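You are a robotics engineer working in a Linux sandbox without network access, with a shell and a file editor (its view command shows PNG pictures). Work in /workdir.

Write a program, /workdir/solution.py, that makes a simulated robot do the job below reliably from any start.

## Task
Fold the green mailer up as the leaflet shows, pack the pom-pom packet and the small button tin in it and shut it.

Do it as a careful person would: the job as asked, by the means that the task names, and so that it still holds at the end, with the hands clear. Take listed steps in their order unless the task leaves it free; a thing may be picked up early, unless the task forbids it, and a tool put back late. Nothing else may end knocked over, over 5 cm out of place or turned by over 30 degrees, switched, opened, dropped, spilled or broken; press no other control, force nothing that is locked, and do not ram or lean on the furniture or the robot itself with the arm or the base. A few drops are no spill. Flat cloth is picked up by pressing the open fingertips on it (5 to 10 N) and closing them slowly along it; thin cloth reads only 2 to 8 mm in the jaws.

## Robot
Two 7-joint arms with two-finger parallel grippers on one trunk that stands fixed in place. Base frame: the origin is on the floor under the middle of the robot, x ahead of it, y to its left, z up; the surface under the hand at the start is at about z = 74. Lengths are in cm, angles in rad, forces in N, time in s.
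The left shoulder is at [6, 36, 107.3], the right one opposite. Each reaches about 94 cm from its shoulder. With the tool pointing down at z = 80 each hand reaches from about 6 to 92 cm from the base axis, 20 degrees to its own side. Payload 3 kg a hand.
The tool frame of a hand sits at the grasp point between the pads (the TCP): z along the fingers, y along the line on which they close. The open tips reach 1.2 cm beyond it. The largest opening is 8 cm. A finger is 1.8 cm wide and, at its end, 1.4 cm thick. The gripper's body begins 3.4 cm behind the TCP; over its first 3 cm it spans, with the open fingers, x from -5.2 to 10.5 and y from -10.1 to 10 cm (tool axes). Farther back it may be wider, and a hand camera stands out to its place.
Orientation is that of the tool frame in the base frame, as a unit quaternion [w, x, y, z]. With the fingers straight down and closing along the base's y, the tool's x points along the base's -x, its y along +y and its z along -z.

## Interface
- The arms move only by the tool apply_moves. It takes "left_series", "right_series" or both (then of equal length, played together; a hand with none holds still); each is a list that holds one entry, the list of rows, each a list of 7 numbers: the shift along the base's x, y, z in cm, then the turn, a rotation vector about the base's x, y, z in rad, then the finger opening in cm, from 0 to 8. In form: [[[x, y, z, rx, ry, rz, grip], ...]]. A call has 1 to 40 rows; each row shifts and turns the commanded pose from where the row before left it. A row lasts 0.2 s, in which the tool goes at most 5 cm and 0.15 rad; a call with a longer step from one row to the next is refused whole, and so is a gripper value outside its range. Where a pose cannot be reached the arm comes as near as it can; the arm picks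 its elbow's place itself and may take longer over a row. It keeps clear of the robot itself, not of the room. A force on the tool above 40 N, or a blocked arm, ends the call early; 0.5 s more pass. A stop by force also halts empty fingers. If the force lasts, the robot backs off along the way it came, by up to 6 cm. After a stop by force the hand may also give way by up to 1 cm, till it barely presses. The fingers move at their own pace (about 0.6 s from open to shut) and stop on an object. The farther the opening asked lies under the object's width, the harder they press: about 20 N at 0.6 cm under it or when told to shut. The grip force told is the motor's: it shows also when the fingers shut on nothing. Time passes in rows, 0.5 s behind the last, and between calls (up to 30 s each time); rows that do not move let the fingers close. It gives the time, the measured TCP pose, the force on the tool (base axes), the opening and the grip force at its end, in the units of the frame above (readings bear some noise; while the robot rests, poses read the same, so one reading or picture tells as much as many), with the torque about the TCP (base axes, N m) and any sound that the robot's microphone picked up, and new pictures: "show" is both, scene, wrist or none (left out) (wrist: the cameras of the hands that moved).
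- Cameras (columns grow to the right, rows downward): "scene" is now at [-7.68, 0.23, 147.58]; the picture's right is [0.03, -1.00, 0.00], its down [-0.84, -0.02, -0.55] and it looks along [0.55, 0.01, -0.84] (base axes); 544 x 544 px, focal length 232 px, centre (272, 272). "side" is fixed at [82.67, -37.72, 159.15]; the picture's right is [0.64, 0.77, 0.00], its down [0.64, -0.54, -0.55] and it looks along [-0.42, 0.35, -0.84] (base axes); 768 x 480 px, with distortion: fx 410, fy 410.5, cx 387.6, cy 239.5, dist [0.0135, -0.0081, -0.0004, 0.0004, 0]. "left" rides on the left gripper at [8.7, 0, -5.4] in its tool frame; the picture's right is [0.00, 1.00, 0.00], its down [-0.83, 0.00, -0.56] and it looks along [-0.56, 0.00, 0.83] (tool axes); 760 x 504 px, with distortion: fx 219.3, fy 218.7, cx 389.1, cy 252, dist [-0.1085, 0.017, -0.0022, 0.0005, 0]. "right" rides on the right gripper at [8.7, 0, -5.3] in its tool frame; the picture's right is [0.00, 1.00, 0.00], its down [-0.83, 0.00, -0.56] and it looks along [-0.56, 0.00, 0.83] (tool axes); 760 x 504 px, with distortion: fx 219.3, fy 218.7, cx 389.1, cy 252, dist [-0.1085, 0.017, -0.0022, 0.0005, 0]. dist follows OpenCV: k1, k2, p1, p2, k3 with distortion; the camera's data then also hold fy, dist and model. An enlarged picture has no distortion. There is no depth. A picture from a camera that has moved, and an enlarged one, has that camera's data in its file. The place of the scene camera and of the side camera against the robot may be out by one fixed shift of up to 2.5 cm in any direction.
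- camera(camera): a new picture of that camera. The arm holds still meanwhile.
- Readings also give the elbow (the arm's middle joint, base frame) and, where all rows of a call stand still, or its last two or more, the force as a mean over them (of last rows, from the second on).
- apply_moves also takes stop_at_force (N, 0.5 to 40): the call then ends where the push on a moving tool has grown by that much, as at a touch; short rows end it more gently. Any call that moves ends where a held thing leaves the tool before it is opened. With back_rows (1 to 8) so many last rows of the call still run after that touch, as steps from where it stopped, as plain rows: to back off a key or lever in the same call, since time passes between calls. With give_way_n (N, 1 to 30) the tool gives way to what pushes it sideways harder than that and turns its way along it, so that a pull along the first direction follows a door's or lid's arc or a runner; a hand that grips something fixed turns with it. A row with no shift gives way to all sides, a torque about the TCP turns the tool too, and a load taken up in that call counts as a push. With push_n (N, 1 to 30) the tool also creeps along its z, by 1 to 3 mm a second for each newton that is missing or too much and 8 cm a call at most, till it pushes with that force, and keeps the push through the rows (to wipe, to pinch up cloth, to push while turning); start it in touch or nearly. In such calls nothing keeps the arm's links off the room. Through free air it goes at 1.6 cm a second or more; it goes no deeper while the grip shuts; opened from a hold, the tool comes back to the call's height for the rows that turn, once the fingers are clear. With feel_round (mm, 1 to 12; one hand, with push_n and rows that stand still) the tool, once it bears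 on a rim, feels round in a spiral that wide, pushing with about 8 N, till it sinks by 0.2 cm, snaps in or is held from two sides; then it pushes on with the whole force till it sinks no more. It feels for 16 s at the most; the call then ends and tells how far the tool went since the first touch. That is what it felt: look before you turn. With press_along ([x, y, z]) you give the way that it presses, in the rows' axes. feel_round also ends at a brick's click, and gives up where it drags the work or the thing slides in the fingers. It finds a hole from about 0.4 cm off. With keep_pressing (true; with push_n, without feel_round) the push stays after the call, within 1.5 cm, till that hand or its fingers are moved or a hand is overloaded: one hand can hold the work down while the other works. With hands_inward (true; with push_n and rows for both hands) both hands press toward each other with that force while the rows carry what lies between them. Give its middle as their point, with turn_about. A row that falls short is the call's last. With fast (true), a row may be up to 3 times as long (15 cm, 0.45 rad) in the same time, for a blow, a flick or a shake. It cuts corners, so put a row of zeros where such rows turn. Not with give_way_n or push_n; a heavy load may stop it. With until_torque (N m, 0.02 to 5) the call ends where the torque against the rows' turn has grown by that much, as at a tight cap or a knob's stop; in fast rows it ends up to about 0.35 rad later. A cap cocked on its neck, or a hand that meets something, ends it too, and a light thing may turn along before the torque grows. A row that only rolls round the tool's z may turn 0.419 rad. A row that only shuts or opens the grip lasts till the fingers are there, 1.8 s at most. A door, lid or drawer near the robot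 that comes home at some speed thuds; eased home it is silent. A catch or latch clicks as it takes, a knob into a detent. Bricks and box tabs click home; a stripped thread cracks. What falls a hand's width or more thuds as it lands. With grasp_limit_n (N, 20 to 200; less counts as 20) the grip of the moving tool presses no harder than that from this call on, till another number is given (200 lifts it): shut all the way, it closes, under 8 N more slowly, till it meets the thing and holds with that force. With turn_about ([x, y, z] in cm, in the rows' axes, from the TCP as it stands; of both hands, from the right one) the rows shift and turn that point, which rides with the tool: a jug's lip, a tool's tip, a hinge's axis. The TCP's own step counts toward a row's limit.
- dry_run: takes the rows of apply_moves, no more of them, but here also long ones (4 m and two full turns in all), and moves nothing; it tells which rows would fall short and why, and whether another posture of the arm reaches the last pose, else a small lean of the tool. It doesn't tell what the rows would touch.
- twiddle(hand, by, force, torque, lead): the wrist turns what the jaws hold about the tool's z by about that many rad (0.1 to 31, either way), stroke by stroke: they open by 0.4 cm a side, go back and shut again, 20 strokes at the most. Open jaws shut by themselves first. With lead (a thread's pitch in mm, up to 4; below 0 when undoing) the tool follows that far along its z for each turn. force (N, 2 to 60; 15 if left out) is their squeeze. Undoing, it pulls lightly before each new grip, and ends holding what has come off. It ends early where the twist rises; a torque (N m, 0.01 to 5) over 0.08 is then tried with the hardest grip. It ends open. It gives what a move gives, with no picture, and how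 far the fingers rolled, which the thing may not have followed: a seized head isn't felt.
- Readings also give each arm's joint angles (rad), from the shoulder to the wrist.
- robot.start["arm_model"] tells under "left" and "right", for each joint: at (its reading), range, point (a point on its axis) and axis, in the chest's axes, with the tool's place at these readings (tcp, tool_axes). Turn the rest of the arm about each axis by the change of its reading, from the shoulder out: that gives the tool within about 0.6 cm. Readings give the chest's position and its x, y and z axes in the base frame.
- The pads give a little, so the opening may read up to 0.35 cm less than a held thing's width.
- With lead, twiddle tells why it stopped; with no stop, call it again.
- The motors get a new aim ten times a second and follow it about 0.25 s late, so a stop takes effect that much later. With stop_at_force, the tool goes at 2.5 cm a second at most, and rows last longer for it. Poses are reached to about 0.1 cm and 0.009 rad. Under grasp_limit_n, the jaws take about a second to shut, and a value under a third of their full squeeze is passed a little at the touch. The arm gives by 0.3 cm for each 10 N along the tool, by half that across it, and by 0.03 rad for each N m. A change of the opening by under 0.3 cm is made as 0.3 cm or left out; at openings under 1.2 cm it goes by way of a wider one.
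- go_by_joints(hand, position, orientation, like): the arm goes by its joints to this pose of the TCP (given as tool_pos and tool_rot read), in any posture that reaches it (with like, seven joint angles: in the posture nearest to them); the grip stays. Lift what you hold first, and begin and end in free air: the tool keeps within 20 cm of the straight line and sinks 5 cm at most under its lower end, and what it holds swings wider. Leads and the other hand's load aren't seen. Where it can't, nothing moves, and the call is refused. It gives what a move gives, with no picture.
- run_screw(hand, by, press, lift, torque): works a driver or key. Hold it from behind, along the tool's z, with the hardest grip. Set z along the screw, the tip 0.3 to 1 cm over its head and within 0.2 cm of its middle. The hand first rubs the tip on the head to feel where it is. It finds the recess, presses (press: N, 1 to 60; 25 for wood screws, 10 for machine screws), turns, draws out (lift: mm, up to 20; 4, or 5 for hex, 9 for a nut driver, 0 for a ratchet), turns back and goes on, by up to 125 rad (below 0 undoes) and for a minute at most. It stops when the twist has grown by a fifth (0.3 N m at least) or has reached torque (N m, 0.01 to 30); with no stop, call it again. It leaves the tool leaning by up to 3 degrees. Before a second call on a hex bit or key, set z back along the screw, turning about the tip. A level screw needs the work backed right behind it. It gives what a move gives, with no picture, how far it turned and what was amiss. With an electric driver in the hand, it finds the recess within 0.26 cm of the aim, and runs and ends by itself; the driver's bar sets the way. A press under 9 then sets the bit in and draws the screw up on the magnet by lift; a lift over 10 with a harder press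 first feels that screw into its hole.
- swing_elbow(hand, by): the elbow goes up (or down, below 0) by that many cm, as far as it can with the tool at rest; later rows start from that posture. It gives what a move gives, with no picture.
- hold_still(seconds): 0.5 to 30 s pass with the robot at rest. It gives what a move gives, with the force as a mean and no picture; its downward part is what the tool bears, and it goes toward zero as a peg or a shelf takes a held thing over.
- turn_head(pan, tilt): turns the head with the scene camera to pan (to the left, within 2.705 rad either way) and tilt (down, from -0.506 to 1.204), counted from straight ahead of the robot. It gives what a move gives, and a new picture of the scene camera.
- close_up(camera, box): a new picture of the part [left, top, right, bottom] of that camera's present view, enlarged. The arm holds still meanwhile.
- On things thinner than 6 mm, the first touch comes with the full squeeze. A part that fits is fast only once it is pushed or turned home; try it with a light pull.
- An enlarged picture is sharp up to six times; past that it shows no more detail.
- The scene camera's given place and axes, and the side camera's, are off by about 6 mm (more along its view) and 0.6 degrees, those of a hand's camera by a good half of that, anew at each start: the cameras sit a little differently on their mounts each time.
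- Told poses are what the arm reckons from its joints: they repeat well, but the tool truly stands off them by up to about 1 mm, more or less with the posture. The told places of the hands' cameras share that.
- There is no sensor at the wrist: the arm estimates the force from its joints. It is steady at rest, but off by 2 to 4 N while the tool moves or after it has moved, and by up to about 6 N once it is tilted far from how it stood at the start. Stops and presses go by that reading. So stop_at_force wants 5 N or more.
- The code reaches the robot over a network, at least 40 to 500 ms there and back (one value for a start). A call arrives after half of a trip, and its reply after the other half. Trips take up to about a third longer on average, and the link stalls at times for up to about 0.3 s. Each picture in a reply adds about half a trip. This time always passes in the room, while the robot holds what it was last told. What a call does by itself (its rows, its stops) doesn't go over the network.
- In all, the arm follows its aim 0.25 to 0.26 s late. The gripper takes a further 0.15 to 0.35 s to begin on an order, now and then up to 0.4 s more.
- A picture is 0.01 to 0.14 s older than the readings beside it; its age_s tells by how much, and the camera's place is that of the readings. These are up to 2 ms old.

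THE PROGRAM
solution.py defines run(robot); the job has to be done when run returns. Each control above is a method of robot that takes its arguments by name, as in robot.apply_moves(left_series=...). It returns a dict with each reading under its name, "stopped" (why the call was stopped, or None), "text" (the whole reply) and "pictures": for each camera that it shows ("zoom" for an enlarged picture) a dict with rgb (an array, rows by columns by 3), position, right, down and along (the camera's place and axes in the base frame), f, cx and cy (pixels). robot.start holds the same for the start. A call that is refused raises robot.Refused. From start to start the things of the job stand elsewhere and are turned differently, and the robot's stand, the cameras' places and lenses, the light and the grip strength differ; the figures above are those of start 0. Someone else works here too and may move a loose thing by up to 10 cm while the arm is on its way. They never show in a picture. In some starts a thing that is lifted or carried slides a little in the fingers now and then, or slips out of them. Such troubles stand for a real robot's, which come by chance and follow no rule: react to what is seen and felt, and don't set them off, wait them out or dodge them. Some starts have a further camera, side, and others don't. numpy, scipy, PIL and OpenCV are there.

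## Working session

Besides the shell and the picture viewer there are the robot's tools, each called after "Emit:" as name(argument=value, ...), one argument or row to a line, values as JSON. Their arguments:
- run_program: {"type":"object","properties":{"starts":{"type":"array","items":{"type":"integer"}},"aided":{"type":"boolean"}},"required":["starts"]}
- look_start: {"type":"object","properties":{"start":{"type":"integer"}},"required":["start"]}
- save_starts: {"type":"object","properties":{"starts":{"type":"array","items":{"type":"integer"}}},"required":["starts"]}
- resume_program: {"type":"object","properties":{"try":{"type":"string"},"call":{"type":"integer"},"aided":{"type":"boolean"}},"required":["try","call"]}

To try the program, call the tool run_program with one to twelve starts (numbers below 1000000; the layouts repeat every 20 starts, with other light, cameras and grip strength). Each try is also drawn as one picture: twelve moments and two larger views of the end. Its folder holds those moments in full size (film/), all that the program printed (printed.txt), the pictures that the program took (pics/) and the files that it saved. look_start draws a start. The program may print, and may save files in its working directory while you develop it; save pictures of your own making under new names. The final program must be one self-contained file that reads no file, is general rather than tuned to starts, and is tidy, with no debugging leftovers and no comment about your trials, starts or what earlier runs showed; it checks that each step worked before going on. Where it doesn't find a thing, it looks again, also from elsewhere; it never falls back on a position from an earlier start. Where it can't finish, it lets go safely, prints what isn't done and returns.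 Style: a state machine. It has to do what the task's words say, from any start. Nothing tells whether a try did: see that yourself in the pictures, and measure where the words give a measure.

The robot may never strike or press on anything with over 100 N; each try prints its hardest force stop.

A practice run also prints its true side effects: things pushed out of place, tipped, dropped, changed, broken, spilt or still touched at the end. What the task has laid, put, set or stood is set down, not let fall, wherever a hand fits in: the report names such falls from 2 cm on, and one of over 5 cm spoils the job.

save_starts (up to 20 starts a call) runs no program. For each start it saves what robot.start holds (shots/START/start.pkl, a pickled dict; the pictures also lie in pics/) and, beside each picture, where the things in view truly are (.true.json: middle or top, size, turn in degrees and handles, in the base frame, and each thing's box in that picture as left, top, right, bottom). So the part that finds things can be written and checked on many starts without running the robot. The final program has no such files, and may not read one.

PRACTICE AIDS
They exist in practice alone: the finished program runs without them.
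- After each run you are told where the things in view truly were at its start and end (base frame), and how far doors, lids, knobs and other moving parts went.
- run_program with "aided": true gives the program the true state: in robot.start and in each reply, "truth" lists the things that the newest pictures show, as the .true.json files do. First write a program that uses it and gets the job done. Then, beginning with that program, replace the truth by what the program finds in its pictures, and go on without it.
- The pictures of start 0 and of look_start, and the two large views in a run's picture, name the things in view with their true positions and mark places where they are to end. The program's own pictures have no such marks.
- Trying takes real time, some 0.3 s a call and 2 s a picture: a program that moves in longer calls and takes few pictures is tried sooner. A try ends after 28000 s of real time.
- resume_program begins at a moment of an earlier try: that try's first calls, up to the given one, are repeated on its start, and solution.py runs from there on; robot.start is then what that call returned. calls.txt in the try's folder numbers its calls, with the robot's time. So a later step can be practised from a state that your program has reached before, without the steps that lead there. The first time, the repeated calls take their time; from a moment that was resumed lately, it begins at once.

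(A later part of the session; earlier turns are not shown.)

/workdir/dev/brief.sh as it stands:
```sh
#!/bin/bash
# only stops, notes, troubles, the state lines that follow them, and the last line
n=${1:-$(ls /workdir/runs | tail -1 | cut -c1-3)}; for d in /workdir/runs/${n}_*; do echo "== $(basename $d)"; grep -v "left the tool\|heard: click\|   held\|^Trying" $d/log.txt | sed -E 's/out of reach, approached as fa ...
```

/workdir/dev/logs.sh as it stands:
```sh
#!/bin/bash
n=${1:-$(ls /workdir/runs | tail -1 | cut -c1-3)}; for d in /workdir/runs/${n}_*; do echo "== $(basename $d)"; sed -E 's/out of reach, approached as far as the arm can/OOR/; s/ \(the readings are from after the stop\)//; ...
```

Emit:
run_program(
  starts=[43,50,51,52,55,57,58,59],
  aided=true,
)

```text
start 43: the program ran to its end; ended at 1062 s after 500 calls; force stops 0; side effects: none; picture: runs/077_start43/film.png
truly, at the start (base frame, cm): green mailer middle [49.6, 15.6, 74.1], turned -44.0 degrees; pom-pom packet middle [50.7, 44.8, 74.9], turned 9.0 degrees; green mailer inside top [49.8, 15.9, 74.3], turned -44.0 degrees; small button tin middle [55.6, -27.8, 74.9], turned 137.0 degrees; green mailer left back ear middle [47.3, 29.8, 74.1], turned to 0.0 degrees (shut 90.0, open 0.0); green mailer left lid wing middle [54.1, 35.5, 74.1], turned to 0.0 degrees (shut 90.0, open 0.0); green mailer right front ear middle [51.8, 1.4, 74.1], turned to -0.0 degrees (shut 90.0, open 0.0); green mailer left inner wall middle [35.6, 29.1, 74.1], turned to 0.0 degrees (shut 90.0, open 0.0); green mailer left wall top middle [38.0, 26.7, 74.1], turned to 0.0 degrees (shut 90.0, open 0.0); green mailer left outer wall middle [40.6, 24.3, 74.1], turned to -0.0 degrees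 (shut 90.0, open 0.0); end board middle [50.5, 60.3, 79.1], turned -90.0 degrees; green mailer front wall middle [43.5, 9.3, 74.1], turned to 0.0 degrees (shut 90.0, open 0.0); green mailer back wall middle [55.7, 22.0, 74.1], turned to -0.0 degrees (shut 90.0, open 0.0); green mailer right wall top middle [61.1, 4.5, 74.1], turned to 0.0 degrees (shut 90.0, open 0.0); green mailer right outer wall middle [58.6, 6.9, 74.1], turned to -0.0 degrees (shut 90.0, open 0.0); green mailer lid middle [61.7, 28.2, 74.1], turned to -0.0 degrees (shut 90.0, open 0.0)
truly, at the end (base frame, cm): green mailer middle [52.5, 0.1, 74.1], turned -89.0 degrees; pom-pom packet middle [52.5, 2.9, 75.2], turned 1.0 degrees; green mailer inside top [52.9, 0.1, 74.3], turned -89.0 degrees; small button tin middle [52.7, -2.6, 75.2], turned 136.0 degrees; green mailer left wall top middle [52.3, 9.1, 80.5], turned to 89.8 degrees (shut 90.0, open 0.0); green mailer right wall top middle [52.8, -9.0, 80.5], turned to 81.4 degrees (shut 90.0, open 0.0); green mailer right front ear middle [49.6, -9.0, 77.2], turned to 89.5 degrees (shut 90.0, open 0.0); green mailer left outer wall middle [52.3, 9.4, 77.3], turned to 89.6 degrees (shut 90.0, open 0.0); green mailer left front ear middle [49.1, 9.0, 77.2], turned to 89.5 degrees (shut 90.0, open 0.0); green mailer right outer wall middle [52.8, -9.3, 77.3], turned to 89.6 degrees (shut 90.0, open 0.0); green mailer left inner wall middle [52.3, 8.7, 77.4], turned to 89.6 degrees (shut 90.0, open 0.0); green mailer left lid wing middle [52.4, 8.1, 77.9], turned to 93.5 degrees (shut 90.0, open 0.0); green mailer right inner wall middle [52.8, -8.6, 77.5], turned to 97.9 degrees (shut 90.0, open 0.0); green mailer right lid wing middle [52.8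, -8.0, 77.9], turned to 94.4 degrees (shut 90.0, open 0.0); green mailer left back ear middle [55.4, 9.1, 77.1], turned to 89.5 degrees (shut 90.0, open 0.0); green mailer lid middle [52.6, 0.1, 80.2], turned to 91.2 degrees (shut 90.0, open 0.0)
truly, parts that move: green mailer left back ear turns from 90 (shut) to 0 (open) degrees: 0 at the start, -42.8 to 156.7 on the way, 89.5 at the end; green mailer left lid wing turns from 90 (shut) to 0 (open) degrees: 0 at the start, -2.7 to 159.9 on the way, 93.5 at the end; green mailer right front ear turns from 90 (shut) to 0 (open) degrees: -0 at the start, -35.9 to 136.7 on the way, 89.5 at the end; green mailer left inner wall turns from 90 (shut) to 0 (open) degrees: 0 at the start, 0 to 103.4 on the way, 89.6 at the end; green mailer left wall top turns from 90 (shut) to 0 (open) degrees: 0 at the start, -0.2 to 99.5 on the way, 89.8 at the end; green mailer left outer wall turns from 90 (shut) to 0 (open) degrees: -0 at the start, -0.8 to 90.4 on the way, 89.6 at the end; green mailer front wall turns from 90 (shut) to 0 (open) degrees: 0 at the start, 0 to 148.9 on the way, 89.2 at the end; green mailer back wall turns from 90 (shut) to 0 (open) degrees: -0 at the start, -0 to 152 on the way, 91.1 at the end

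start 50: the program ran to its end; ended at 1026 s after 539 calls; force stops 1, the hardest at 40 N; side effects: none; picture: runs/077_start50/film.png
truly, at the start (base frame, cm): green mailer middle [47.2, 4.4, 74.1], turned 148.0 degrees; pom-pom packet middle [38.6, 41.7, 74.9], turned -117.0 degrees; green mailer inside top [47.0, 4.0, 74.3], turned 148.0 degrees; small button tin middle [56.1, -21.9, 74.9], turned 111.0 degrees; green mailer left inner wall middle [63.6, -6.0, 74.1], turned to 0.0 degrees (shut 90.0, open 0.0); green mailer right front ear middle [42.1, 17.8, 74.1], turned to -0.0 degrees (shut 90.0, open 0.0); green mailer left wall top middle [60.7, -4.1, 74.1], turned to 0.0 degrees (shut 90.0, open 0.0); green mailer left outer wall middle [57.8, -2.3, 74.1], turned to -0.0 degrees (shut 90.0, open 0.0); green mailer left back ear middle [52.3, -9.1, 74.1], turned to 0.0 degrees (shut 90.0, open 0.0); end board middle [50.5, 55.3, 79.1], turned -90.0 degrees; mailer leaflet middle [83.9, 4.9, 87.3], turned -84.0 degrees; green mailer front wall middle [51.9, 11.8, 74.1], turned to 0.0 degrees (shut 90.0, open 0.0); green mailer right wall top middle [33.6, 12.9, 74.1], turned to -0.0 degrees (shut 90.0, open 0.0); green mailer right inner wall middle [30.7, 14.7, 74.1], turned to 0.0 degrees (shut 90.0, open 0.0); green mailer left lid wing middle [46.8, -16.0, 74.1], turned to 0.0 degrees (shut 90.0, open 0.0); green mailer left front ear middle [61.5, 5.6, 74.1], turned to -0.0 degrees (shut 90.0, open 0.0)
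truly, at the end (base frame, cm): green mailer middle [52.5, 0.7, 74.1], turned -86.0 degrees; pom-pom packet middle [52.0, 3.7, 75.2], turned -175.0 degrees; green mailer inside top [52.9, 0.8, 74.3], turned -86.0 degrees; small button tin middle [52.4, -2.1, 75.2], turned 115.0 degrees; green mailer left wall top middle [51.7, 9.7, 80.5], turned to 81.6 degrees (shut 90.0, open 0.0); green mailer right wall top middle [53.2, -8.2, 80.5], turned to 82.1 degrees (shut 90.0, open 0.0); green mailer left outer wall middle [51.7, 10.1, 77.3], turned to 89.6 degrees (shut 90.0, open 0.0); green mailer left front ear middle [48.6, 9.5, 77.2], turned to 89.5 degrees (shut 90.0, open 0.0); green mailer left inner wall middle [51.8, 9.4, 77.5], turned to 97.7 degrees (shut 90.0, open 0.0); green mailer left lid wing middle [51.9, 8.8, 77.9], turned to 92.8 degrees (shut 90.0, open 0.0); green mailer left back ear middle [54.8, 10.0, 77.1], turned to 89.5 degrees (shut 90.0, open 0.0); green mailer right front ear middle [50.0, -8.5, 77.2], turned to 89.5 degrees (shut 90.0, open 0.0); green mailer right outer wall middle [53.2, -8.6, 77.3], turned to 89.6 degrees (shut 90.0, open 0.0); green mailer right inner wall middle [53.1, -7.9, 77.4], turned to 97.2 degrees (shut 90.0, open 0.0); green mailer right lid wing middle [53.2, -7.3, 77.9], turned to 92.2 degrees (shut 90.0, open 0.0); green mailer right back ear middle [56.2, -8.0, 77.1], turned to 89.5 degrees (shut 90.0, open 0.0)
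truly, parts that move: green mailer left inner wall turns from 90 (shut) to 0 (open) degrees: 0 at the start, 0 to 111.2 on the way, 97.7 at the end; green mailer right front ear turns from 90 (shut) to 0 (open) degrees: -0 at the start, -38.8 to 139.5 on the way, 89.5 at the end; green mailer left wall top turns from 90 (shut) to 0 (open) degrees: 0 at the start, -0.1 to 99.3 on the way, 81.6 at the end; green mailer left outer wall turns from 90 (shut) to 0 (open) degrees: -0 at the start, -0.9 to 90.4 on the way, 89.6 at the end; green mailer left back ear turns from 90 (shut) to 0 (open) degrees: 0 at the start, -42.6 to 155 on the way, 89.5 at the end; green mailer front wall turns from 90 (shut) to 0 (open) degrees: 0 at the start, 0 to 149.6 on the way, 89.2 at the end; green mailer right wall top turns from 90 (shut) to 0 (open) degrees: -0 at the start, -0.2 to 96 on the way, 82.1 at the end; green mailer right inner wall turns from 90 (shut) to 0 (open) degrees: 0 at the start, 0 to 111.6 on the way, 97.2 at the end

start 51: the program ran to its end; ended at 899 s after 479 calls; force stops 0; side effects: none; picture: runs/077_start51/film.png
truly, at the start (base frame, cm): green mailer middle [48.3, 3.5, 74.1], turned -98.0 degrees; pom-pom packet middle [54.3, 44.6, 74.9], turned 39.0 degrees; green mailer inside top [48.7, 3.4, 74.3], turned -98.0 degrees; small button tin middle [53.1, -24.8, 74.9], turned -66.0 degrees; green mailer left inner wall middle [51.2, 22.7, 74.1], turned to 0.0 degrees (shut 90.0, open 0.0); green mailer left wall top middle [50.7, 19.3, 74.1], turned to 0.0 degrees (shut 90.0, open 0.0); green mailer left outer wall middle [50.1, 15.9, 74.1], turned to -0.0 degrees (shut 90.0, open 0.0); green mailer left front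 ear middle [41.4, 16.1, 74.1], turned to -0.0 degrees (shut 90.0, open 0.0); green mailer right back ear middle [55.2, -9.1, 74.1], turned to 0.0 degrees (shut 90.0, open 0.0); green mailer right lid wing middle [64.1, -9.5, 74.1], turned to 0.0 degrees (shut 90.0, open 0.0); green mailer left back ear middle [58.6, 13.6, 74.1], turned to 0.0 degrees (shut 90.0, open 0.0); green mailer right wall top middle [46.0, -12.3, 74.1], turned to 0.0 degrees (shut 90.0, open 0.0); green mailer right outer wall middle [46.5, -8.9, 74.1], turned to -0.0 degrees (shut 90.0, open 0.0); green mailer right inner wall middle [45.5, -15.7, 74.1], turned to 0.0 degrees (shut 90.0, open 0.0); green mailer back wall middle [57.0, 2.2, 74.1], turned to -0.0 degrees (shut 90.0, open 0.0); green mailer lid middle [65.6, 0.9, 74.1], turned to -0.0 degrees (shut 90.0, open 0.0)
truly, at the end (base frame, cm): green mailer middle [52.7, 0.6, 74.1], turned -89.0 degrees; pom-pom packet middle [52.5, 3.4, 75.2], turned 2.0 degrees; green mailer inside top [53.1, 0.6, 74.3], turned -89.0 degrees; small button tin middle [53.2, -2.5, 75.2], turned -66.0 degrees; green mailer left wall top middle [52.5, 9.6, 80.5], turned to 88.9 degrees (shut 90.0, open 0.0); green mailer right wall top middle [52.8, -8.4, 80.5], turned to 81.8 degrees (shut 90.0, open 0.0); green mailer left outer wall middle [52.5, 9.9, 77.3], turned to 89.6 degrees (shut 90.0, open 0.0); green mailer left front ear middle [49.3, 9.5, 77.2], turned to 89.5 degrees (shut 90.0, open 0.0); green mailer left lid wing middle [52.6, 8.7, 77.9], turned to 92.5 degrees (shut 90.0, open 0.0); green mailer left inner wall middle [52.5, 9.2, 77.4], turned to 90.4 degrees (shut 90.0, open 0.0); green mailer right front ear middle [49.7, -8.5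, 77.2], turned to 89.5 degrees (shut 90.0, open 0.0); green mailer right outer wall middle [52.9, -8.8, 77.3], turned to 89.6 degrees (shut 90.0, open 0.0); green mailer left back ear middle [55.6, 9.7, 77.1], turned to 89.5 degrees (shut 90.0, open 0.0); green mailer right inner wall middle [52.8, -8.0, 77.4], turned to 97.4 degrees (shut 90.0, open 0.0); green mailer right lid wing middle [52.9, -7.6, 77.9], turned to 90.9 degrees (shut 90.0, open 0.0); green mailer right back ear middle [55.9, -8.4, 77.1], turned to 89.5 degrees (shut 90.0, open 0.0)
truly, parts that move: green mailer left inner wall turns from 90 (shut) to 0 (open) degrees: 0 at the start, 0 to 110.3 on the way, 90.4 at the end; green mailer left wall top turns from 90 (shut) to 0 (open) degrees: 0 at the start, -0.2 to 99.5 on the way, 88.9 at the end; green mailer left outer wall turns from 90 (shut) to 0 (open) degrees: -0 at the start, -0.9 to 90.4 on the way, 89.6 at the end; green mailer left front ear turns from 90 (shut) to 0 (open) degrees: -0 at the start, -38.4 to 137.9 on the way, 89.5 at the end; green mailer right back ear turns from 90 (shut) to 0 (open) degrees: 0 at the start, -42.4 to 159.1 on the way, 89.5 at the end; green mailer right lid wing turns from 90 (shut) to 0 (open) degrees: 0 at the start, -0.2 to 156.2 on the way, 90.9 at the end; green mailer left back ear turns from 90 (shut) to 0 (open) degrees: 0 at the start, -42.4 to 155.4 on the way, 89.5 at the end; green mailer right wall top turns from 90 (shut) to 0 (open) degrees: 0 at the start, -0.2 to 99.1 on the way, 81.8 at the end

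start 52: the program ran to its end; ended at 963 s after 492 calls; force stops 0; side effects: none; picture: runs/077_start52/film.png
truly, at the start (base frame, cm): green mailer middle [35.2, 4.0, 74.1], turned -106.0 degrees; pom-pom packet middle [42.8, 40.3, 74.9], turned -169.0 degrees; green mailer inside top [35.6, 3.9, 74.3], turned -106.0 degrees; small button tin middle [31.2, -28.9, 74.9], turned -120.0 degrees; green mailer right lid wing middle [49.2, -10.8, 74.1], turned to 0.0 degrees (shut 90.0, open 0.0); green mailer lid middle [52.0, -0.7, 74.1], turned to -0.0 degrees (shut 90.0, open 0.0); green mailer right back ear middle [40.5, -9.4, 74.1], turned to 0.0 degrees (shut 90.0, open 0.0); green mailer tuck flap middle [60.0, -2.9, 74.1], turned to -0.0 degrees (shut 90.0, open 0.0); green mailer back wall middle [43.7, 1.6, 74.1], turned to -0.0 degrees (shut 90.0, open 0.0); green mailer right outer wall middle [31.8, -8.0, 74.1], turned to -0.0 degrees (shut 90.0, open 0.0); green mailer left inner wall middle [40.5, 22.7, 74.1], turned to 0.0 degrees (shut 90.0, open 0.0); green mailer right wall top middle [30.9, -11.4, 74.1], turned to 0.0 degrees (shut 90.0, open 0.0); green mailer left lid wing middle [54.9, 9.4, 74.1], turned to 0.0 degrees (shut 90.0, open 0.0); green mailer left wall top middle [39.5, 19.4, 74.1], turned to 0.0 degrees (shut 90.0, open 0.0); green mailer right inner wall middle [30.0, -14.7, 74.1], turned to 0.0 degrees (shut 90.0, open 0.0); green mailer left back ear middle [46.7, 12.7, 74.1], turned to 0.0 degrees (shut 90.0, open 0.0)
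truly, at the end (base frame, cm): green mailer middle [52.3, 0.7, 74.1], turned -88.0 degrees; pom-pom packet middle [52.0, 3.7, 75.2], turned -178.0 degrees; green mailer inside top [52.7, 0.7, 74.3], turned -88.0 degrees; small button tin middle [52.8, -2.2, 75.2], turned -117.0 degrees; green mailer left wall top middle [51.9, 9.7, 80.5], turned to 85.5 degrees (shut 90.0, open 0.0); green mailer right wall top middle [52.7, -8.3, 80.5], turned to 83.7 degrees (shut 90.0, open 0.0); green mailer left outer wall middle [51.9, 10.0, 77.3], turned to 89.6 degrees (shut 90.0, open 0.0); green mailer left front ear middle [48.7, 9.6, 77.2], turned to 89.5 degrees (shut 90.0, open 0.0); green mailer left inner wall middle [51.9, 9.3, 77.4], turned to 93.8 degrees (shut 90.0, open 0.0); green mailer left lid wing middle [52.1, 8.8, 77.9], turned to 92.6 degrees (shut 90.0, open 0.0); green mailer left back ear middle [55.0, 9.8, 77.1], turned to 89.5 degrees (shut 90.0, open 0.0); green mailer right front ear middle [49.5, -8.4, 77.2], turned to 89.5 degrees (shut 90.0, open 0.0); green mailer right outer wall middle [52.7, -8.6, 77.3], turned to 89.6 degrees (shut 90.0, open 0.0); green mailer right inner wall middle [52.6, -7.9, 77.4], turned to 95.6 degrees (shut 90.0, open 0.0); green mailer right lid wing middle [52.7, -7.4, 77.9], turned to 91.9 degrees (shut 90.0, open 0.0); green mailer right back ear middle [55.7, -8.2, 77.1], turned to 89.8 degrees (shut 90.0, open 0.0)
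truly, parts that move: green mailer right lid wing turns from 90 (shut) to 0 (open) degrees: 0 at the start, 0 to 157.8 on the way, 91.9 at the end; green mailer lid turns from 90 (shut) to 0 (open) degrees: -0 at the start, -39.5 to 91.2 on the way, 91.2 at the end; green mailer right back ear turns from 90 (shut) to 0 (open) degrees: 0 at the start, -44.3 to 160.6 on the way, 89.8 at the end; green mailer tuck flap turns from 90 (shut) to 0 (open) degrees: -0 at the start, -0 to 114.3 on the way, 88.4 at the end; green mailer back wall turns from 90 (shut) to 0 (open) degrees: -0 at the start, -0 to 152.4 on the way, 91.2 at the end; green mailer right outer wall turns from 90 (shut) to 0 (open) degrees: -0 at the start, -0.8 to 90.4 on the way, 89.6 at the end; green mailer left inner wall turns from 90 (shut) to 0 (open) degrees: 0 at the start, 0 to 107.1 on the way, 93.8 at the end; green mailer right wall top turns from 90 (shut) to 0 (open) degrees: 0 at the start, -0.2 to 98.6 on the way, 83.7 at the end

start 55: the program ran to its end; ended at 1094 s after 526 calls; force stops 0; side effects: none; picture: runs/077_start55/film.png
truly, at the start (base frame, cm): green mailer middle [48.0, -5.0, 74.1], turned -71.0 degrees; pom-pom packet middle [48.7, 37.9, 74.9], turned 66.0 degrees; green mailer inside top [48.4, -4.8, 74.3], turned -71.0 degrees; small button tin middle [53.1, -38.1, 74.9], turned -72.0 degrees; green mailer right front ear middle [43.6, -18.7, 74.1], turned to -0.0 degrees (shut 90.0, open 0.0); green mailer right inner wall middle [54.4, -23.3, 74.1], turned to 0.0 degrees (shut 90.0, open 0.0); green mailer right wall top middle [53.3, -20.1, 74.1], turned to 0.0 degrees (shut 90.0, open 0.0); green mailer right outer wall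 middle [52.1, -16.8, 74.1], turned to -0.0 degrees (shut 90.0, open 0.0); green mailer front wall middle [39.8, -7.8, 74.1], turned to 0.0 degrees (shut 90.0, open 0.0); green mailer right back ear middle [60.0, -13.0, 74.1], turned to 0.0 degrees (shut 90.0, open 0.0); green mailer left lid wing middle [61.1, 10.7, 74.1], turned to 0.0 degrees (shut 90.0, open 0.0); green mailer left back ear middle [52.5, 8.7, 74.1], turned to 0.0 degrees (shut 90.0, open 0.0); green mailer back wall middle [56.4, -2.1, 74.1], turned to -0.0 degrees (shut 90.0, open 0.0); green mailer right lid wing middle [68.0, -9.2, 74.1], turned to 0.0 degrees (shut 90.0, open 0.0); green mailer left inner wall middle [41.7, 13.4, 74.1], turned to 0.0 degrees (shut 90.0, open 0.0); green mailer left wall top middle [42.8, 10.1, 74.1], turned to 0.0 degrees (shut 90.0, open 0.0)
truly, at the end (base frame, cm): green mailer middle [52.4, 0.8, 74.1], turned -88.0 degrees; pom-pom packet middle [52.1, 4.1, 75.2], turned 2.0 degrees; green mailer inside top [52.8, 0.9, 74.3], turned -88.0 degrees; small button tin middle [52.6, -2.2, 75.2], turned -68.0 degrees; green mailer left wall top middle [52.1, 9.9, 80.5], turned to 81.9 degrees (shut 90.0, open 0.0); green mailer right wall top middle [52.7, -8.2, 80.4], turned to 91.6 degrees (shut 90.0, open 0.0); green mailer left outer wall middle [52.1, 10.2, 77.3], turned to 89.6 degrees (shut 90.0, open 0.0); green mailer left front ear middle [48.9, 9.7, 77.2], turned to 89.5 degrees (shut 90.0, open 0.0); green mailer left inner wall middle [52.1, 9.5, 77.4], turned to 97.4 degrees (shut 90.0, open 0.0); green mailer left lid wing middle [52.2, 8.9, 77.9], turned to 92.8 degrees (shut 90.0, open 0.0); green mailer left back ear middle [55.2, 10.0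, 77.1], turned to 89.5 degrees (shut 90.0, open 0.0); green mailer right front ear middle [49.5, -8.3, 77.2], turned to 89.5 degrees (shut 90.0, open 0.0); green mailer right outer wall middle [52.7, -8.5, 77.3], turned to 89.6 degrees (shut 90.0, open 0.0); green mailer right lid wing middle [52.8, -7.2, 77.9], turned to 93.1 degrees (shut 90.0, open 0.0); green mailer right inner wall middle [52.7, -7.8, 77.3], turned to 87.8 degrees (shut 90.0, open 0.0); green mailer right back ear middle [55.8, -8.0, 77.1], turned to 89.9 degrees (shut 90.0, open 0.0)
truly, parts that move: green mailer right front ear turns from 90 (shut) to 0 (open) degrees: -0 at the start, -31.1 to 140.2 on the way, 89.5 at the end; green mailer right inner wall turns from 90 (shut) to 0 (open) degrees: 0 at the start, 0 to 105.7 on the way, 87.8 at the end; green mailer right wall top turns from 90 (shut) to 0 (open) degrees: 0 at the start, -0.2 to 99.1 on the way, 91.6 at the end; green mailer right outer wall turns from 90 (shut) to 0 (open) degrees: -0 at the start, -1.3 to 90.4 on the way, 89.6 at the end; green mailer front wall turns from 90 (shut) to 0 (open) degrees: 0 at the start, 0 to 147.8 on the way, 89.2 at the end; green mailer right back ear turns from 90 (shut) to 0 (open) degrees: 0 at the start, -42.3 to 160.3 on the way, 89.9 at the end; green mailer left lid wing turns from 90 (shut) to 0 (open) degrees: 0 at the start, -4.1 to 158.5 on the way, 92.8 at the end; green mailer left back ear turns from 90 (shut) to 0 (open) degrees: 0 at the start, -42.3 to 152.6 on the way, 89.5 at the end

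start 57: the program ran to its end; ended at 1114 s after 569 calls; force stops 0; side effects: none; picture: runs/077_start57/film.png
truly, at the start (base frame, cm): green mailer middle [45.9, -4.6, 74.1], turned -89.0 degrees; pom-pom packet middle [43.1, 25.4, 74.9], turned 20.0 degrees; green mailer inside top [46.3, -4.6, 74.3], turned -89.0 degrees; small button tin middle [46.8, -37.1, 74.9], turned -47.0 degrees; green mailer left lid wing middle [63.1, 6.3, 74.1], turned to 0.0 degrees (shut 90.0, open 0.0); green mailer left back ear middle [54.3, 7.1, 74.1], turned to 0.0 degrees (shut 90.0, open 0.0); green mailer left inner wall middle [45.4, 14.8, 74.1], turned to 0.0 degrees (shut 90.0, open 0.0); green mailer right inner wall middle [46.4, -24.1, 74.1], turned to 0.0 degrees (shut 90.0, open 0.0); green mailer right wall top middle [46.3, -20.6, 74.1], turned to 0.0 degrees (shut 90.0, open 0.0); green mailer left wall top middle [45.5, 11.3, 74.1], turned to 0.0 degrees (shut 90.0, open 0.0); green mailer right back ear middle [54.8, -15.9, 74.1], turned to 0.0 degrees (shut 90.0, open 0.0); end board middle [50.5, 45.3, 79.1], turned -90.0 degrees; green mailer right outer wall middle [46.2, -17.1, 74.1], turned to -0.0 degrees (shut 90.0, open 0.0); green mailer left outer wall middle [45.6, 7.8, 74.1], turned to -0.0 degrees (shut 90.0, open 0.0); green mailer right lid wing middle [63.6, -14.7, 74.1], turned to 0.0 degrees (shut 90.0, open 0.0); green mailer right front ear middle [37.5, -16.4, 74.1], turned to -0.0 degrees (shut 90.0, open 0.0)
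truly, at the end (base frame, cm): green mailer middle [52.5, 0.3, 74.1], turned -88.0 degrees; pom-pom packet middle [51.5, 3.2, 75.2], turned 2.0 degrees; green mailer inside top [52.9, 0.3, 74.3], turned -88.0 degrees; small button tin middle [52.6, -2.7, 75.2], turned -44.0 degrees; green mailer left wall top middle [52.2, 9.3, 80.5], turned to 81.6 degrees (shut 90.0, open 0.0); green mailer right wall top middle [52.8, -8.7, 80.5], turned to 83.9 degrees (shut 90.0, open 0.0); end board middle [50.5, 45.6, 79.1], turned -90.0 degrees; green mailer left outer wall middle [52.2, 9.6, 77.3], turned to 89.6 degrees (shut 90.0, open 0.0); green mailer left front ear middle [49.0, 9.2, 77.2], turned to 89.5 degrees (shut 90.0, open 0.0); green mailer left inner wall middle [52.2, 8.9, 77.5], turned to 97.7 degrees (shut 90.0, open 0.0); green mailer left lid wing middle [52.3, 8.4, 77.9], turned to 92.3 degrees (shut 90.0, open 0.0); green mailer right front ear middle [49.6, -8.8, 77.2], turned to 89.5 degrees (shut 90.0, open 0.0); green mailer right outer wall middle [52.8, -9.0, 77.3], turned to 89.6 degrees (shut 90.0, open 0.0); green mailer left back ear middle [55.3, 9.4, 77.1], turned to 89.5 degrees (shut 90.0, open 0.0); green mailer right inner wall middle [52.8, -8.3, 77.4], turned to 95.4 degrees (shut 90.0, open 0.0); green mailer right lid wing middle [52.9, -7.8, 77.9], turned to 91.8 degrees (shut 90.0, open 0.0)
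truly, parts that move: green mailer left lid wing turns from 90 (shut) to 0 (open) degrees: 0 at the start, -3.5 to 157.9 on the way, 92.3 at the end; green mailer left back ear turns from 90 (shut) to 0 (open) degrees: 0 at the start, -41.6 to 154.7 on the way, 89.5 at the end; green mailer left inner wall turns from 90 (shut) to 0 (open) degrees: 0 at the start, 0 to 110.5 on the way, 97.7 at the end; green mailer right inner wall turns from 90 (shut) to 0 (open) degrees: 0 at the start, -0.1 to 109.5 on the way, 95.4 at the end; green mailer right wall top turns from 90 (shut) to 0 (open) degrees: 0 at the start, -0.2 to 98.9 on the way, 83.9 at the end; green mailer left wall top turns from 90 (shut) to 0 (open) degrees: 0 at the start, -0.1 to 99.6 on the way, 81.6 at the end; green mailer right back ear turns from 90 (shut) to 0 (open) degrees: 0 at the start, -41.6 to 159.3 on the way, 89.8 at the end; green mailer right outer wall turns from 90 (shut) to 0 (open) degrees: -0 at the start, -0.4 to 90.4 on the way, 89.6 at the end

start 58: the program ran to its end; ended at 162 s after 105 calls; force stops 4, the hardest at 40 N; side effects: none; picture: runs/077_start58/film.png
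truly, at the start (base frame, cm): green mailer middle [49.8, 8.2, 74.1], turned -87.0 degrees; pom-pom packet middle [60.0, 35.6, 74.9], turned -105.0 degrees; green mailer inside top [50.2, 8.2, 74.3], turned -87.0 degrees; small button tin middle [48.8, -37.9, 74.9], turned 73.0 degrees; green mailer left inner wall middle [48.9, 27.6, 74.1], turned to 0.0 degrees (shut 90.0, open 0.0); green mailer left back ear middle [58.0, 20.1, 74.1], turned to 0.0 degrees (shut 90.0, open 0.0); green mailer left wall top middle [49.1, 24.1, 74.1], turned to 0.0 degrees (shut 90.0, open 0.0); green mailer left lid wing middle [66.8, 19.5, 74.1], turned to 0.0 degrees (shut 90.0, open 0.0); green mailer left outer wall middle [49.2, 20.6, 74.1], turned to -0.0 degrees (shut 90.0, open 0.0); green mailer right inner wall middle [50.8, -11.2, 74.1], turned to 0.0 degrees (shut 90.0, open 0.0); end board middle [55.5, 55.3, 79.1], turned -90.0 degrees; green mailer right wall top middle [50.6, -7.8, 74.1], turned to 0.0 degrees (shut 90.0, open 0.0); green mailer left front ear middle [40.6, 19.2, 74.1], turned to -0.0 degrees (shut 90.0, open 0.0); green mailer back wall middle [58.7, 8.6, 74.1], turned to -0.0 degrees (shut 90.0, open 0.0); green mailer right back ear middle [59.0, -2.9, 74.1], turned to 0.0 degrees (shut 90.0, open 0.0); mailer leaflet middle [87.2, -6.8, 87.3], turned -99.0 degrees
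truly, at the end (base frame, cm): green mailer middle [44.9, 10.3, 74.1], turned -111.0 degrees; pom-pom packet middle [60.1, 35.7, 74.9], turned -105.0 degrees; green mailer inside top [45.3, 10.1, 74.3], turned -111.0 degrees; small button tin middle [57.2, -33.4, 74.9], turned 72.0 degrees; green mailer left wall top middle [50.8, 25.1, 74.2], turned to -0.0 degrees (shut 90.0, open 0.0); green mailer left inner wall middle [52.1, 28.3, 74.2], turned to -0.0 degrees (shut 90.0, open 0.0); green mailer left outer wall middle [49.5, 21.9, 74.2], turned to 0.0 degrees (shut 90.0, open 0.0); green mailer left front ear middle [41.1, 24.1, 74.2], turned to 0.0 degrees (shut 90.0, open 0.0); green mailer left back ear middle [57.2, 17.8, 74.2], turned to 0.0 degrees (shut 90.0, open 0.0); green mailer front wall middle [36.8, 13.5, 74.2], turned to 0.0 degrees (shut 90.0, open 0.0); green mailer back wall middle [53.2, 7.0, 74.2], turned to 0.0 degrees (shut 90.0, open 0.0); green mailer left lid wing middle [65.1, 13.7, 74.2], turned to 0.0 degrees (shut 90.0, open 0.0); green mailer right inner wall middle [37.8, -7.8, 74.2], turned to 0.1 degrees (shut 90.0, open 0.0); green mailer right lid wing middle [57.4, -5.9, 74.2], turned to 0.0 degrees (shut 90.0, open 0.0); green mailer right back ear middle [48.8, -3.6, 74.2], turned to 0.0 degrees (shut 90.0, open 0.0); green mailer right wall top middle [39.1, -4.6, 74.2], turned to -0.0 degrees (shut 90.0, open 0.0)
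truly, parts that move: green mailer left inner wall turns from 90 (shut) to 0 (open) degrees: 0 at the start, 0 to 0 on the way, -0 at the end; green mailer left back ear turns from 90 (shut) to 0 (open) degrees: 0 at the start, 0 to 0 on the way, 0 at the end; green mailer left wall top turns from 90 (shut) to 0 (open) degrees: 0 at the start, 0 to 0 on the way, -0 at the end; green mailer left lid wing turns from 90 (shut) to 0 (open) degrees: 0 at the start, 0 to 0 on the way, 0 at the end; green mailer left outer wall turns from 90 (shut) to 0 (open) degrees: -0 at the start, -0 to -0 on the way, 0 at the end; green mailer right inner wall turns from 90 (shut) to 0 (open) degrees: 0 at the start, 0 to 0.1 on the way, 0.1 at the end; green mailer right wall top turns from 90 (shut) to 0 (open) degrees: 0 at the start, 0 to 0 on the way, -0 at the end; green mailer left front ear turns from 90 (shut) to 0 (open) degrees: -0 at the start, -0 to -0 on the way, 0 at the end

start 59: the program ran to its end; ended at 1122 s after 569 calls; force stops 1, the hardest at 40 N; side effects: none; picture: runs/077_start59/film.png
truly, at the start (base frame, cm): green mailer middle [63.3, 7.2, 74.1], turned 125.0 degrees; pom-pom packet middle [65.0, 31.4, 74.9], turned -134.0 degrees; green mailer inside top [63.0, 6.9, 74.3], turned 125.0 degrees; small button tin middle [57.2, -29.2, 74.9], turned 42.0 degrees; green mailer right inner wall middle [52.3, 23.2, 74.1], turned to 0.0 degrees (shut 90.0, open 0.0); green mailer right wall top middle [54.2, 20.3, 74.1], turned to 0.0 degrees (shut 90.0, open 0.0); green mailer right outer wall middle [56.2, 17.5, 74.1], turned to -0.0 degrees (shut 90.0, open 0.0); green mailer right front ear middle [63.9, 21.6,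 74.1], turned to -0.0 degrees (shut 90.0, open 0.0); green mailer right back ear middle [49.7, 11.7, 74.1], turned to 0.0 degrees (shut 90.0, open 0.0); green mailer left lid wing middle [54.9, -11.4, 74.1], turned to 0.0 degrees (shut 90.0, open 0.0); green mailer left back ear middle [62.7, -7.2, 74.1], turned to 0.0 degrees (shut 90.0, open 0.0); end board middle [60.5, 45.3, 79.1], turned -90.0 degrees; green mailer front wall middle [70.5, 12.2, 74.1], turned to 0.0 degrees (shut 90.0, open 0.0); green mailer lid middle [49.0, -2.7, 74.1], turned to -0.0 degrees (shut 90.0, open 0.0); green mailer right lid wing middle [42.9, 5.9, 74.1], turned to 0.0 degrees (shut 90.0, open 0.0); green mailer back wall middle [56.1, 2.2, 74.1], turned to -0.0 degrees (shut 90.0, open 0.0)
truly, at the end (base frame, cm): green mailer middle [52.8, 0.2, 74.1], turned -89.0 degrees; pom-pom packet middle [52.4, 3.2, 75.2], turned -179.0 degrees; green mailer inside top [53.2, 0.2, 74.3], turned -89.0 degrees; small button tin middle [52.6, -2.8, 75.2], turned 43.0 degrees; green mailer left wall top middle [52.7, 9.2, 80.5], turned to 88.9 degrees (shut 90.0, open 0.0); green mailer right wall top middle [52.9, -8.9, 80.5], turned to 83.0 degrees (shut 90.0, open 0.0); green mailer left front ear middle [49.5, 9.1, 77.2], turned to 89.5 degrees (shut 90.0, open 0.0); green mailer left outer wall middle [52.7, 9.5, 77.3], turned to 89.6 degrees (shut 90.0, open 0.0); green mailer right front ear middle [49.7, -8.9, 77.2], turned to 89.5 degrees (shut 90.0, open 0.0); green mailer right outer wall middle [52.9, -9.2, 77.3], turned to 89.6 degrees (shut 90.0, open 0.0); green mailer left inner wall middle [52.7, 8.8, 77.4], turned to 90.5 degrees (shut 90.0, open 0.0); green mailer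 left lid wing middle [52.8, 8.2, 77.9], turned to 93.7 degrees (shut 90.0, open 0.0); green mailer right inner wall middle [52.9, -8.5, 77.4], turned to 96.3 degrees (shut 90.0, open 0.0); green mailer right lid wing middle [53.0, -7.9, 77.9], turned to 93.7 degrees (shut 90.0, open 0.0); green mailer left back ear middle [55.8, 9.2, 77.1], turned to 89.5 degrees (shut 90.0, open 0.0); green mailer right back ear middle [56.0, -8.8, 77.1], turned to 89.5 degrees (shut 90.0, open 0.0)
truly, parts that move: green mailer right inner wall turns from 90 (shut) to 0 (open) degrees: 0 at the start, 0 to 110.9 on the way, 96.3 at the end; green mailer right wall top turns from 90 (shut) to 0 (open) degrees: 0 at the start, -0.1 to 99.2 on the way, 83 at the end; green mailer right outer wall turns from 90 (shut) to 0 (open) degrees: -0 at the start, -0.2 to 90.4 on the way, 89.6 at the end; green mailer right front ear turns from 90 (shut) to 0 (open) degrees: -0 at the start, -39.3 to 137.6 on the way, 89.5 at the end; green mailer right back ear turns from 90 (shut) to 0 (open) degrees: 0 at the start, -44.9 to 159.3 on the way, 89.5 at the end; green mailer left lid wing turns from 90 (shut) to 0 (open) degrees: 0 at the start, -2 to 160.4 on the way, 93.7 at the end; green mailer left back ear turns from 90 (shut) to 0 (open) degrees: 0 at the start, -44.9 to 156.2 on the way, 89.5 at the end; green mailer front wall turns from 90 (shut) to 0 (open) degrees: 0 at the start, 0 to 149.7 on the way, 89.4 at the end
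```

```bash
cd /workdir; cp -r src /tmp/src_077; dev/brief.sh 077 | grep -v "^21 \|^23 \|side view\|^The mailer" | cut -c1-170; dev/logs.sh 077 | sed -n '/start58/,/start59/p' | head -4 | cut -c1-200; grep -h "^0 " runs/077*/log.txt | cut -c1-150
```

```text
== 077_start43
== 077_start50
  #79 STOP row 8 (right hand): LIMIT 40 N 
2 [52] square the blank to the ta t=184 F3 e34 m10l4 (36.2,4.7,-6.2) err(-0.1,0.1,-0.2)  
== 077_start51
== 077_start52
  !! Trouble the pom-pom packet isn't under the hand make_room:1295 pick:1251
1 [13] make room for the blank t=30 F3 e38 m25l4 (35.2,4.1,-15.7) err(-0.0,0.1,0.3)  
== 077_start55
== 077_start57
  !! Trouble the pom-pom packet isn't under the hand make_room:1295 pick:1251
3 [76] make room for the hands t=134 F2 e34 m26l4 (34.9,-1.2,0.4) err(-0.3,0.1,-0.6)  
== 077_start58
  #59 STOP row 3 (left hand): LIMIT 40 N 
  !! Trouble row 3 (left hand): LIMIT 40 N; the square_blank:1335 push:1344 move:557 move_both:544
2 [34] square the blank to the ta t=92 F3 e35 m26l4 (44.9,10.3,-21.2) err(-0.0,0.0,-0.2)  
  #69 STOP row 3 (left hand): LIMIT 40 N 
  !! Trouble row 3 (left hand): LIMIT 40 N; the square_blank:1335 push:1344 move:557 move_both:544
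2 [65] square the blank to the ta t=106 F2 e34 m26l4 (44.9,10.3,-21.2) err(-0.0,0.0,-0.2)  
  #90 STOP row 3 (left hand): LIMIT 40 N 
  !! Trouble row 3 (left hand): LIMIT 40 N; the square_blank:1335 push:1344 move:557 move_both:544
2 [75] square the blank to the ta t=139 F32 e34 m20l4 (44.9,10.3,-21.3) err(-0.0,0.0,-0.3)  
  #100 STOP row 3 (left hand): LIMIT 40 N 
  !! Trouble row 3 (left hand): LIMIT 40 N; the square_blank:1335 push:1344 move:557 move_both:544
2 [96] square the blank to the ta t=153 F2 e34 m26l4 (44.9,10.3,-21.2) err(-0.0,0.0,-0.2)  
Not done: square the blank to the table's edge; make room for the hands; raise the front wall; loosen the back wall; raise the back wall; bring the mailer within easy rea
== 077_start59
  #546 STOP row 2 (left hand): LIMIT 40 N 
  !! Trouble row 2 (left hand): LIMIT 40 N; the play:1054 work_to:563 move:557 move_both:544
    #557 look (52.9,-0.1,2.0) err(0.1,-0.3,1.0) q0.00 n0
    #562 look (52.9,-0.1,2.0) err(0.1,-0.3,1.0) q0.00 n0
    #567 look (52.9,-0.1,2.0) err(0.1,-0.3,1.0) q0.00 n0
Not done: shut the lid
== 077_start58
0 [0] find the mailer t=22 F3 e36 m26l4 (49.8,8.2,2.9) err(-0.0,0.0,-0.1)  Table(z=74.0, edge=33.09, far=76.09)
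1 [13] make room for the blank t=47 F3 e38 m26l4 (49.8,8.2,2.9) err(-0.0,0.0,-0.1)  
  #59 STOP stopped in row 3 (left hand): the force on the tool passed its limit at 40 N (the readings are from after the 
0 [0] find the mailer t=22 F3 e38 m26l4 (49.5,15.5,46.1) err(-0.1,-0.1,0.1)  Table(z=74.0, edge=27.79999999999995, far=77.29999999999995)
0 [0] find the mailer t=20 F2 e37 m26r4 (47.2,4.5,-122.2) err(0.0,0.1,-0.2)  Table(z=74.0, edge=28.19999999999995, far=74.69999999999995)
0 [0] find the mailer t=19 F3 e37 m26l4 (48.2,3.6,-8.6) err(-0.1,0.1,-0.6)  Table(z=74.0, edge=32.99999999999993, far=81.99999999999993)
0 [0] find the mailer t=21 F4 e38 m26l4 (35.2,4.1,-15.7) err(-0.0,0.1,0.3)  Table(z=74.0, edge=23.199999999999967, far=70.19999999999996)
0 [0] find the mailer t=24 F4 e36 m26r4 (47.9,-4.8,19.1) err(-0.1,0.2,0.1)  Table(z=74.0, edge=32.99999999999993, far=79.99999999999993)
0 [0] find the mailer t=21 F2 e36 m26r4 (45.6,-4.6,1.2) err(-0.3,0.0,0.2)  Table(z=74.0, edge=27.699999999999953, far=76.69999999999996)
0 [0] find the mailer t=22 F3 e36 m26l4 (49.8,8.2,2.9) err(-0.0,0.0,-0.1)  Table(z=74.0, edge=33.09999999999993, far=76.09999999999994)
0 [0] find the mailer t=21 F3 e37 m26l4 (63.4,7.1,-145.5) err(0.1,-0.1,-0.5)  Table(z=74.0, edge=38.099999999999916, far=85.59999999999991)
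```

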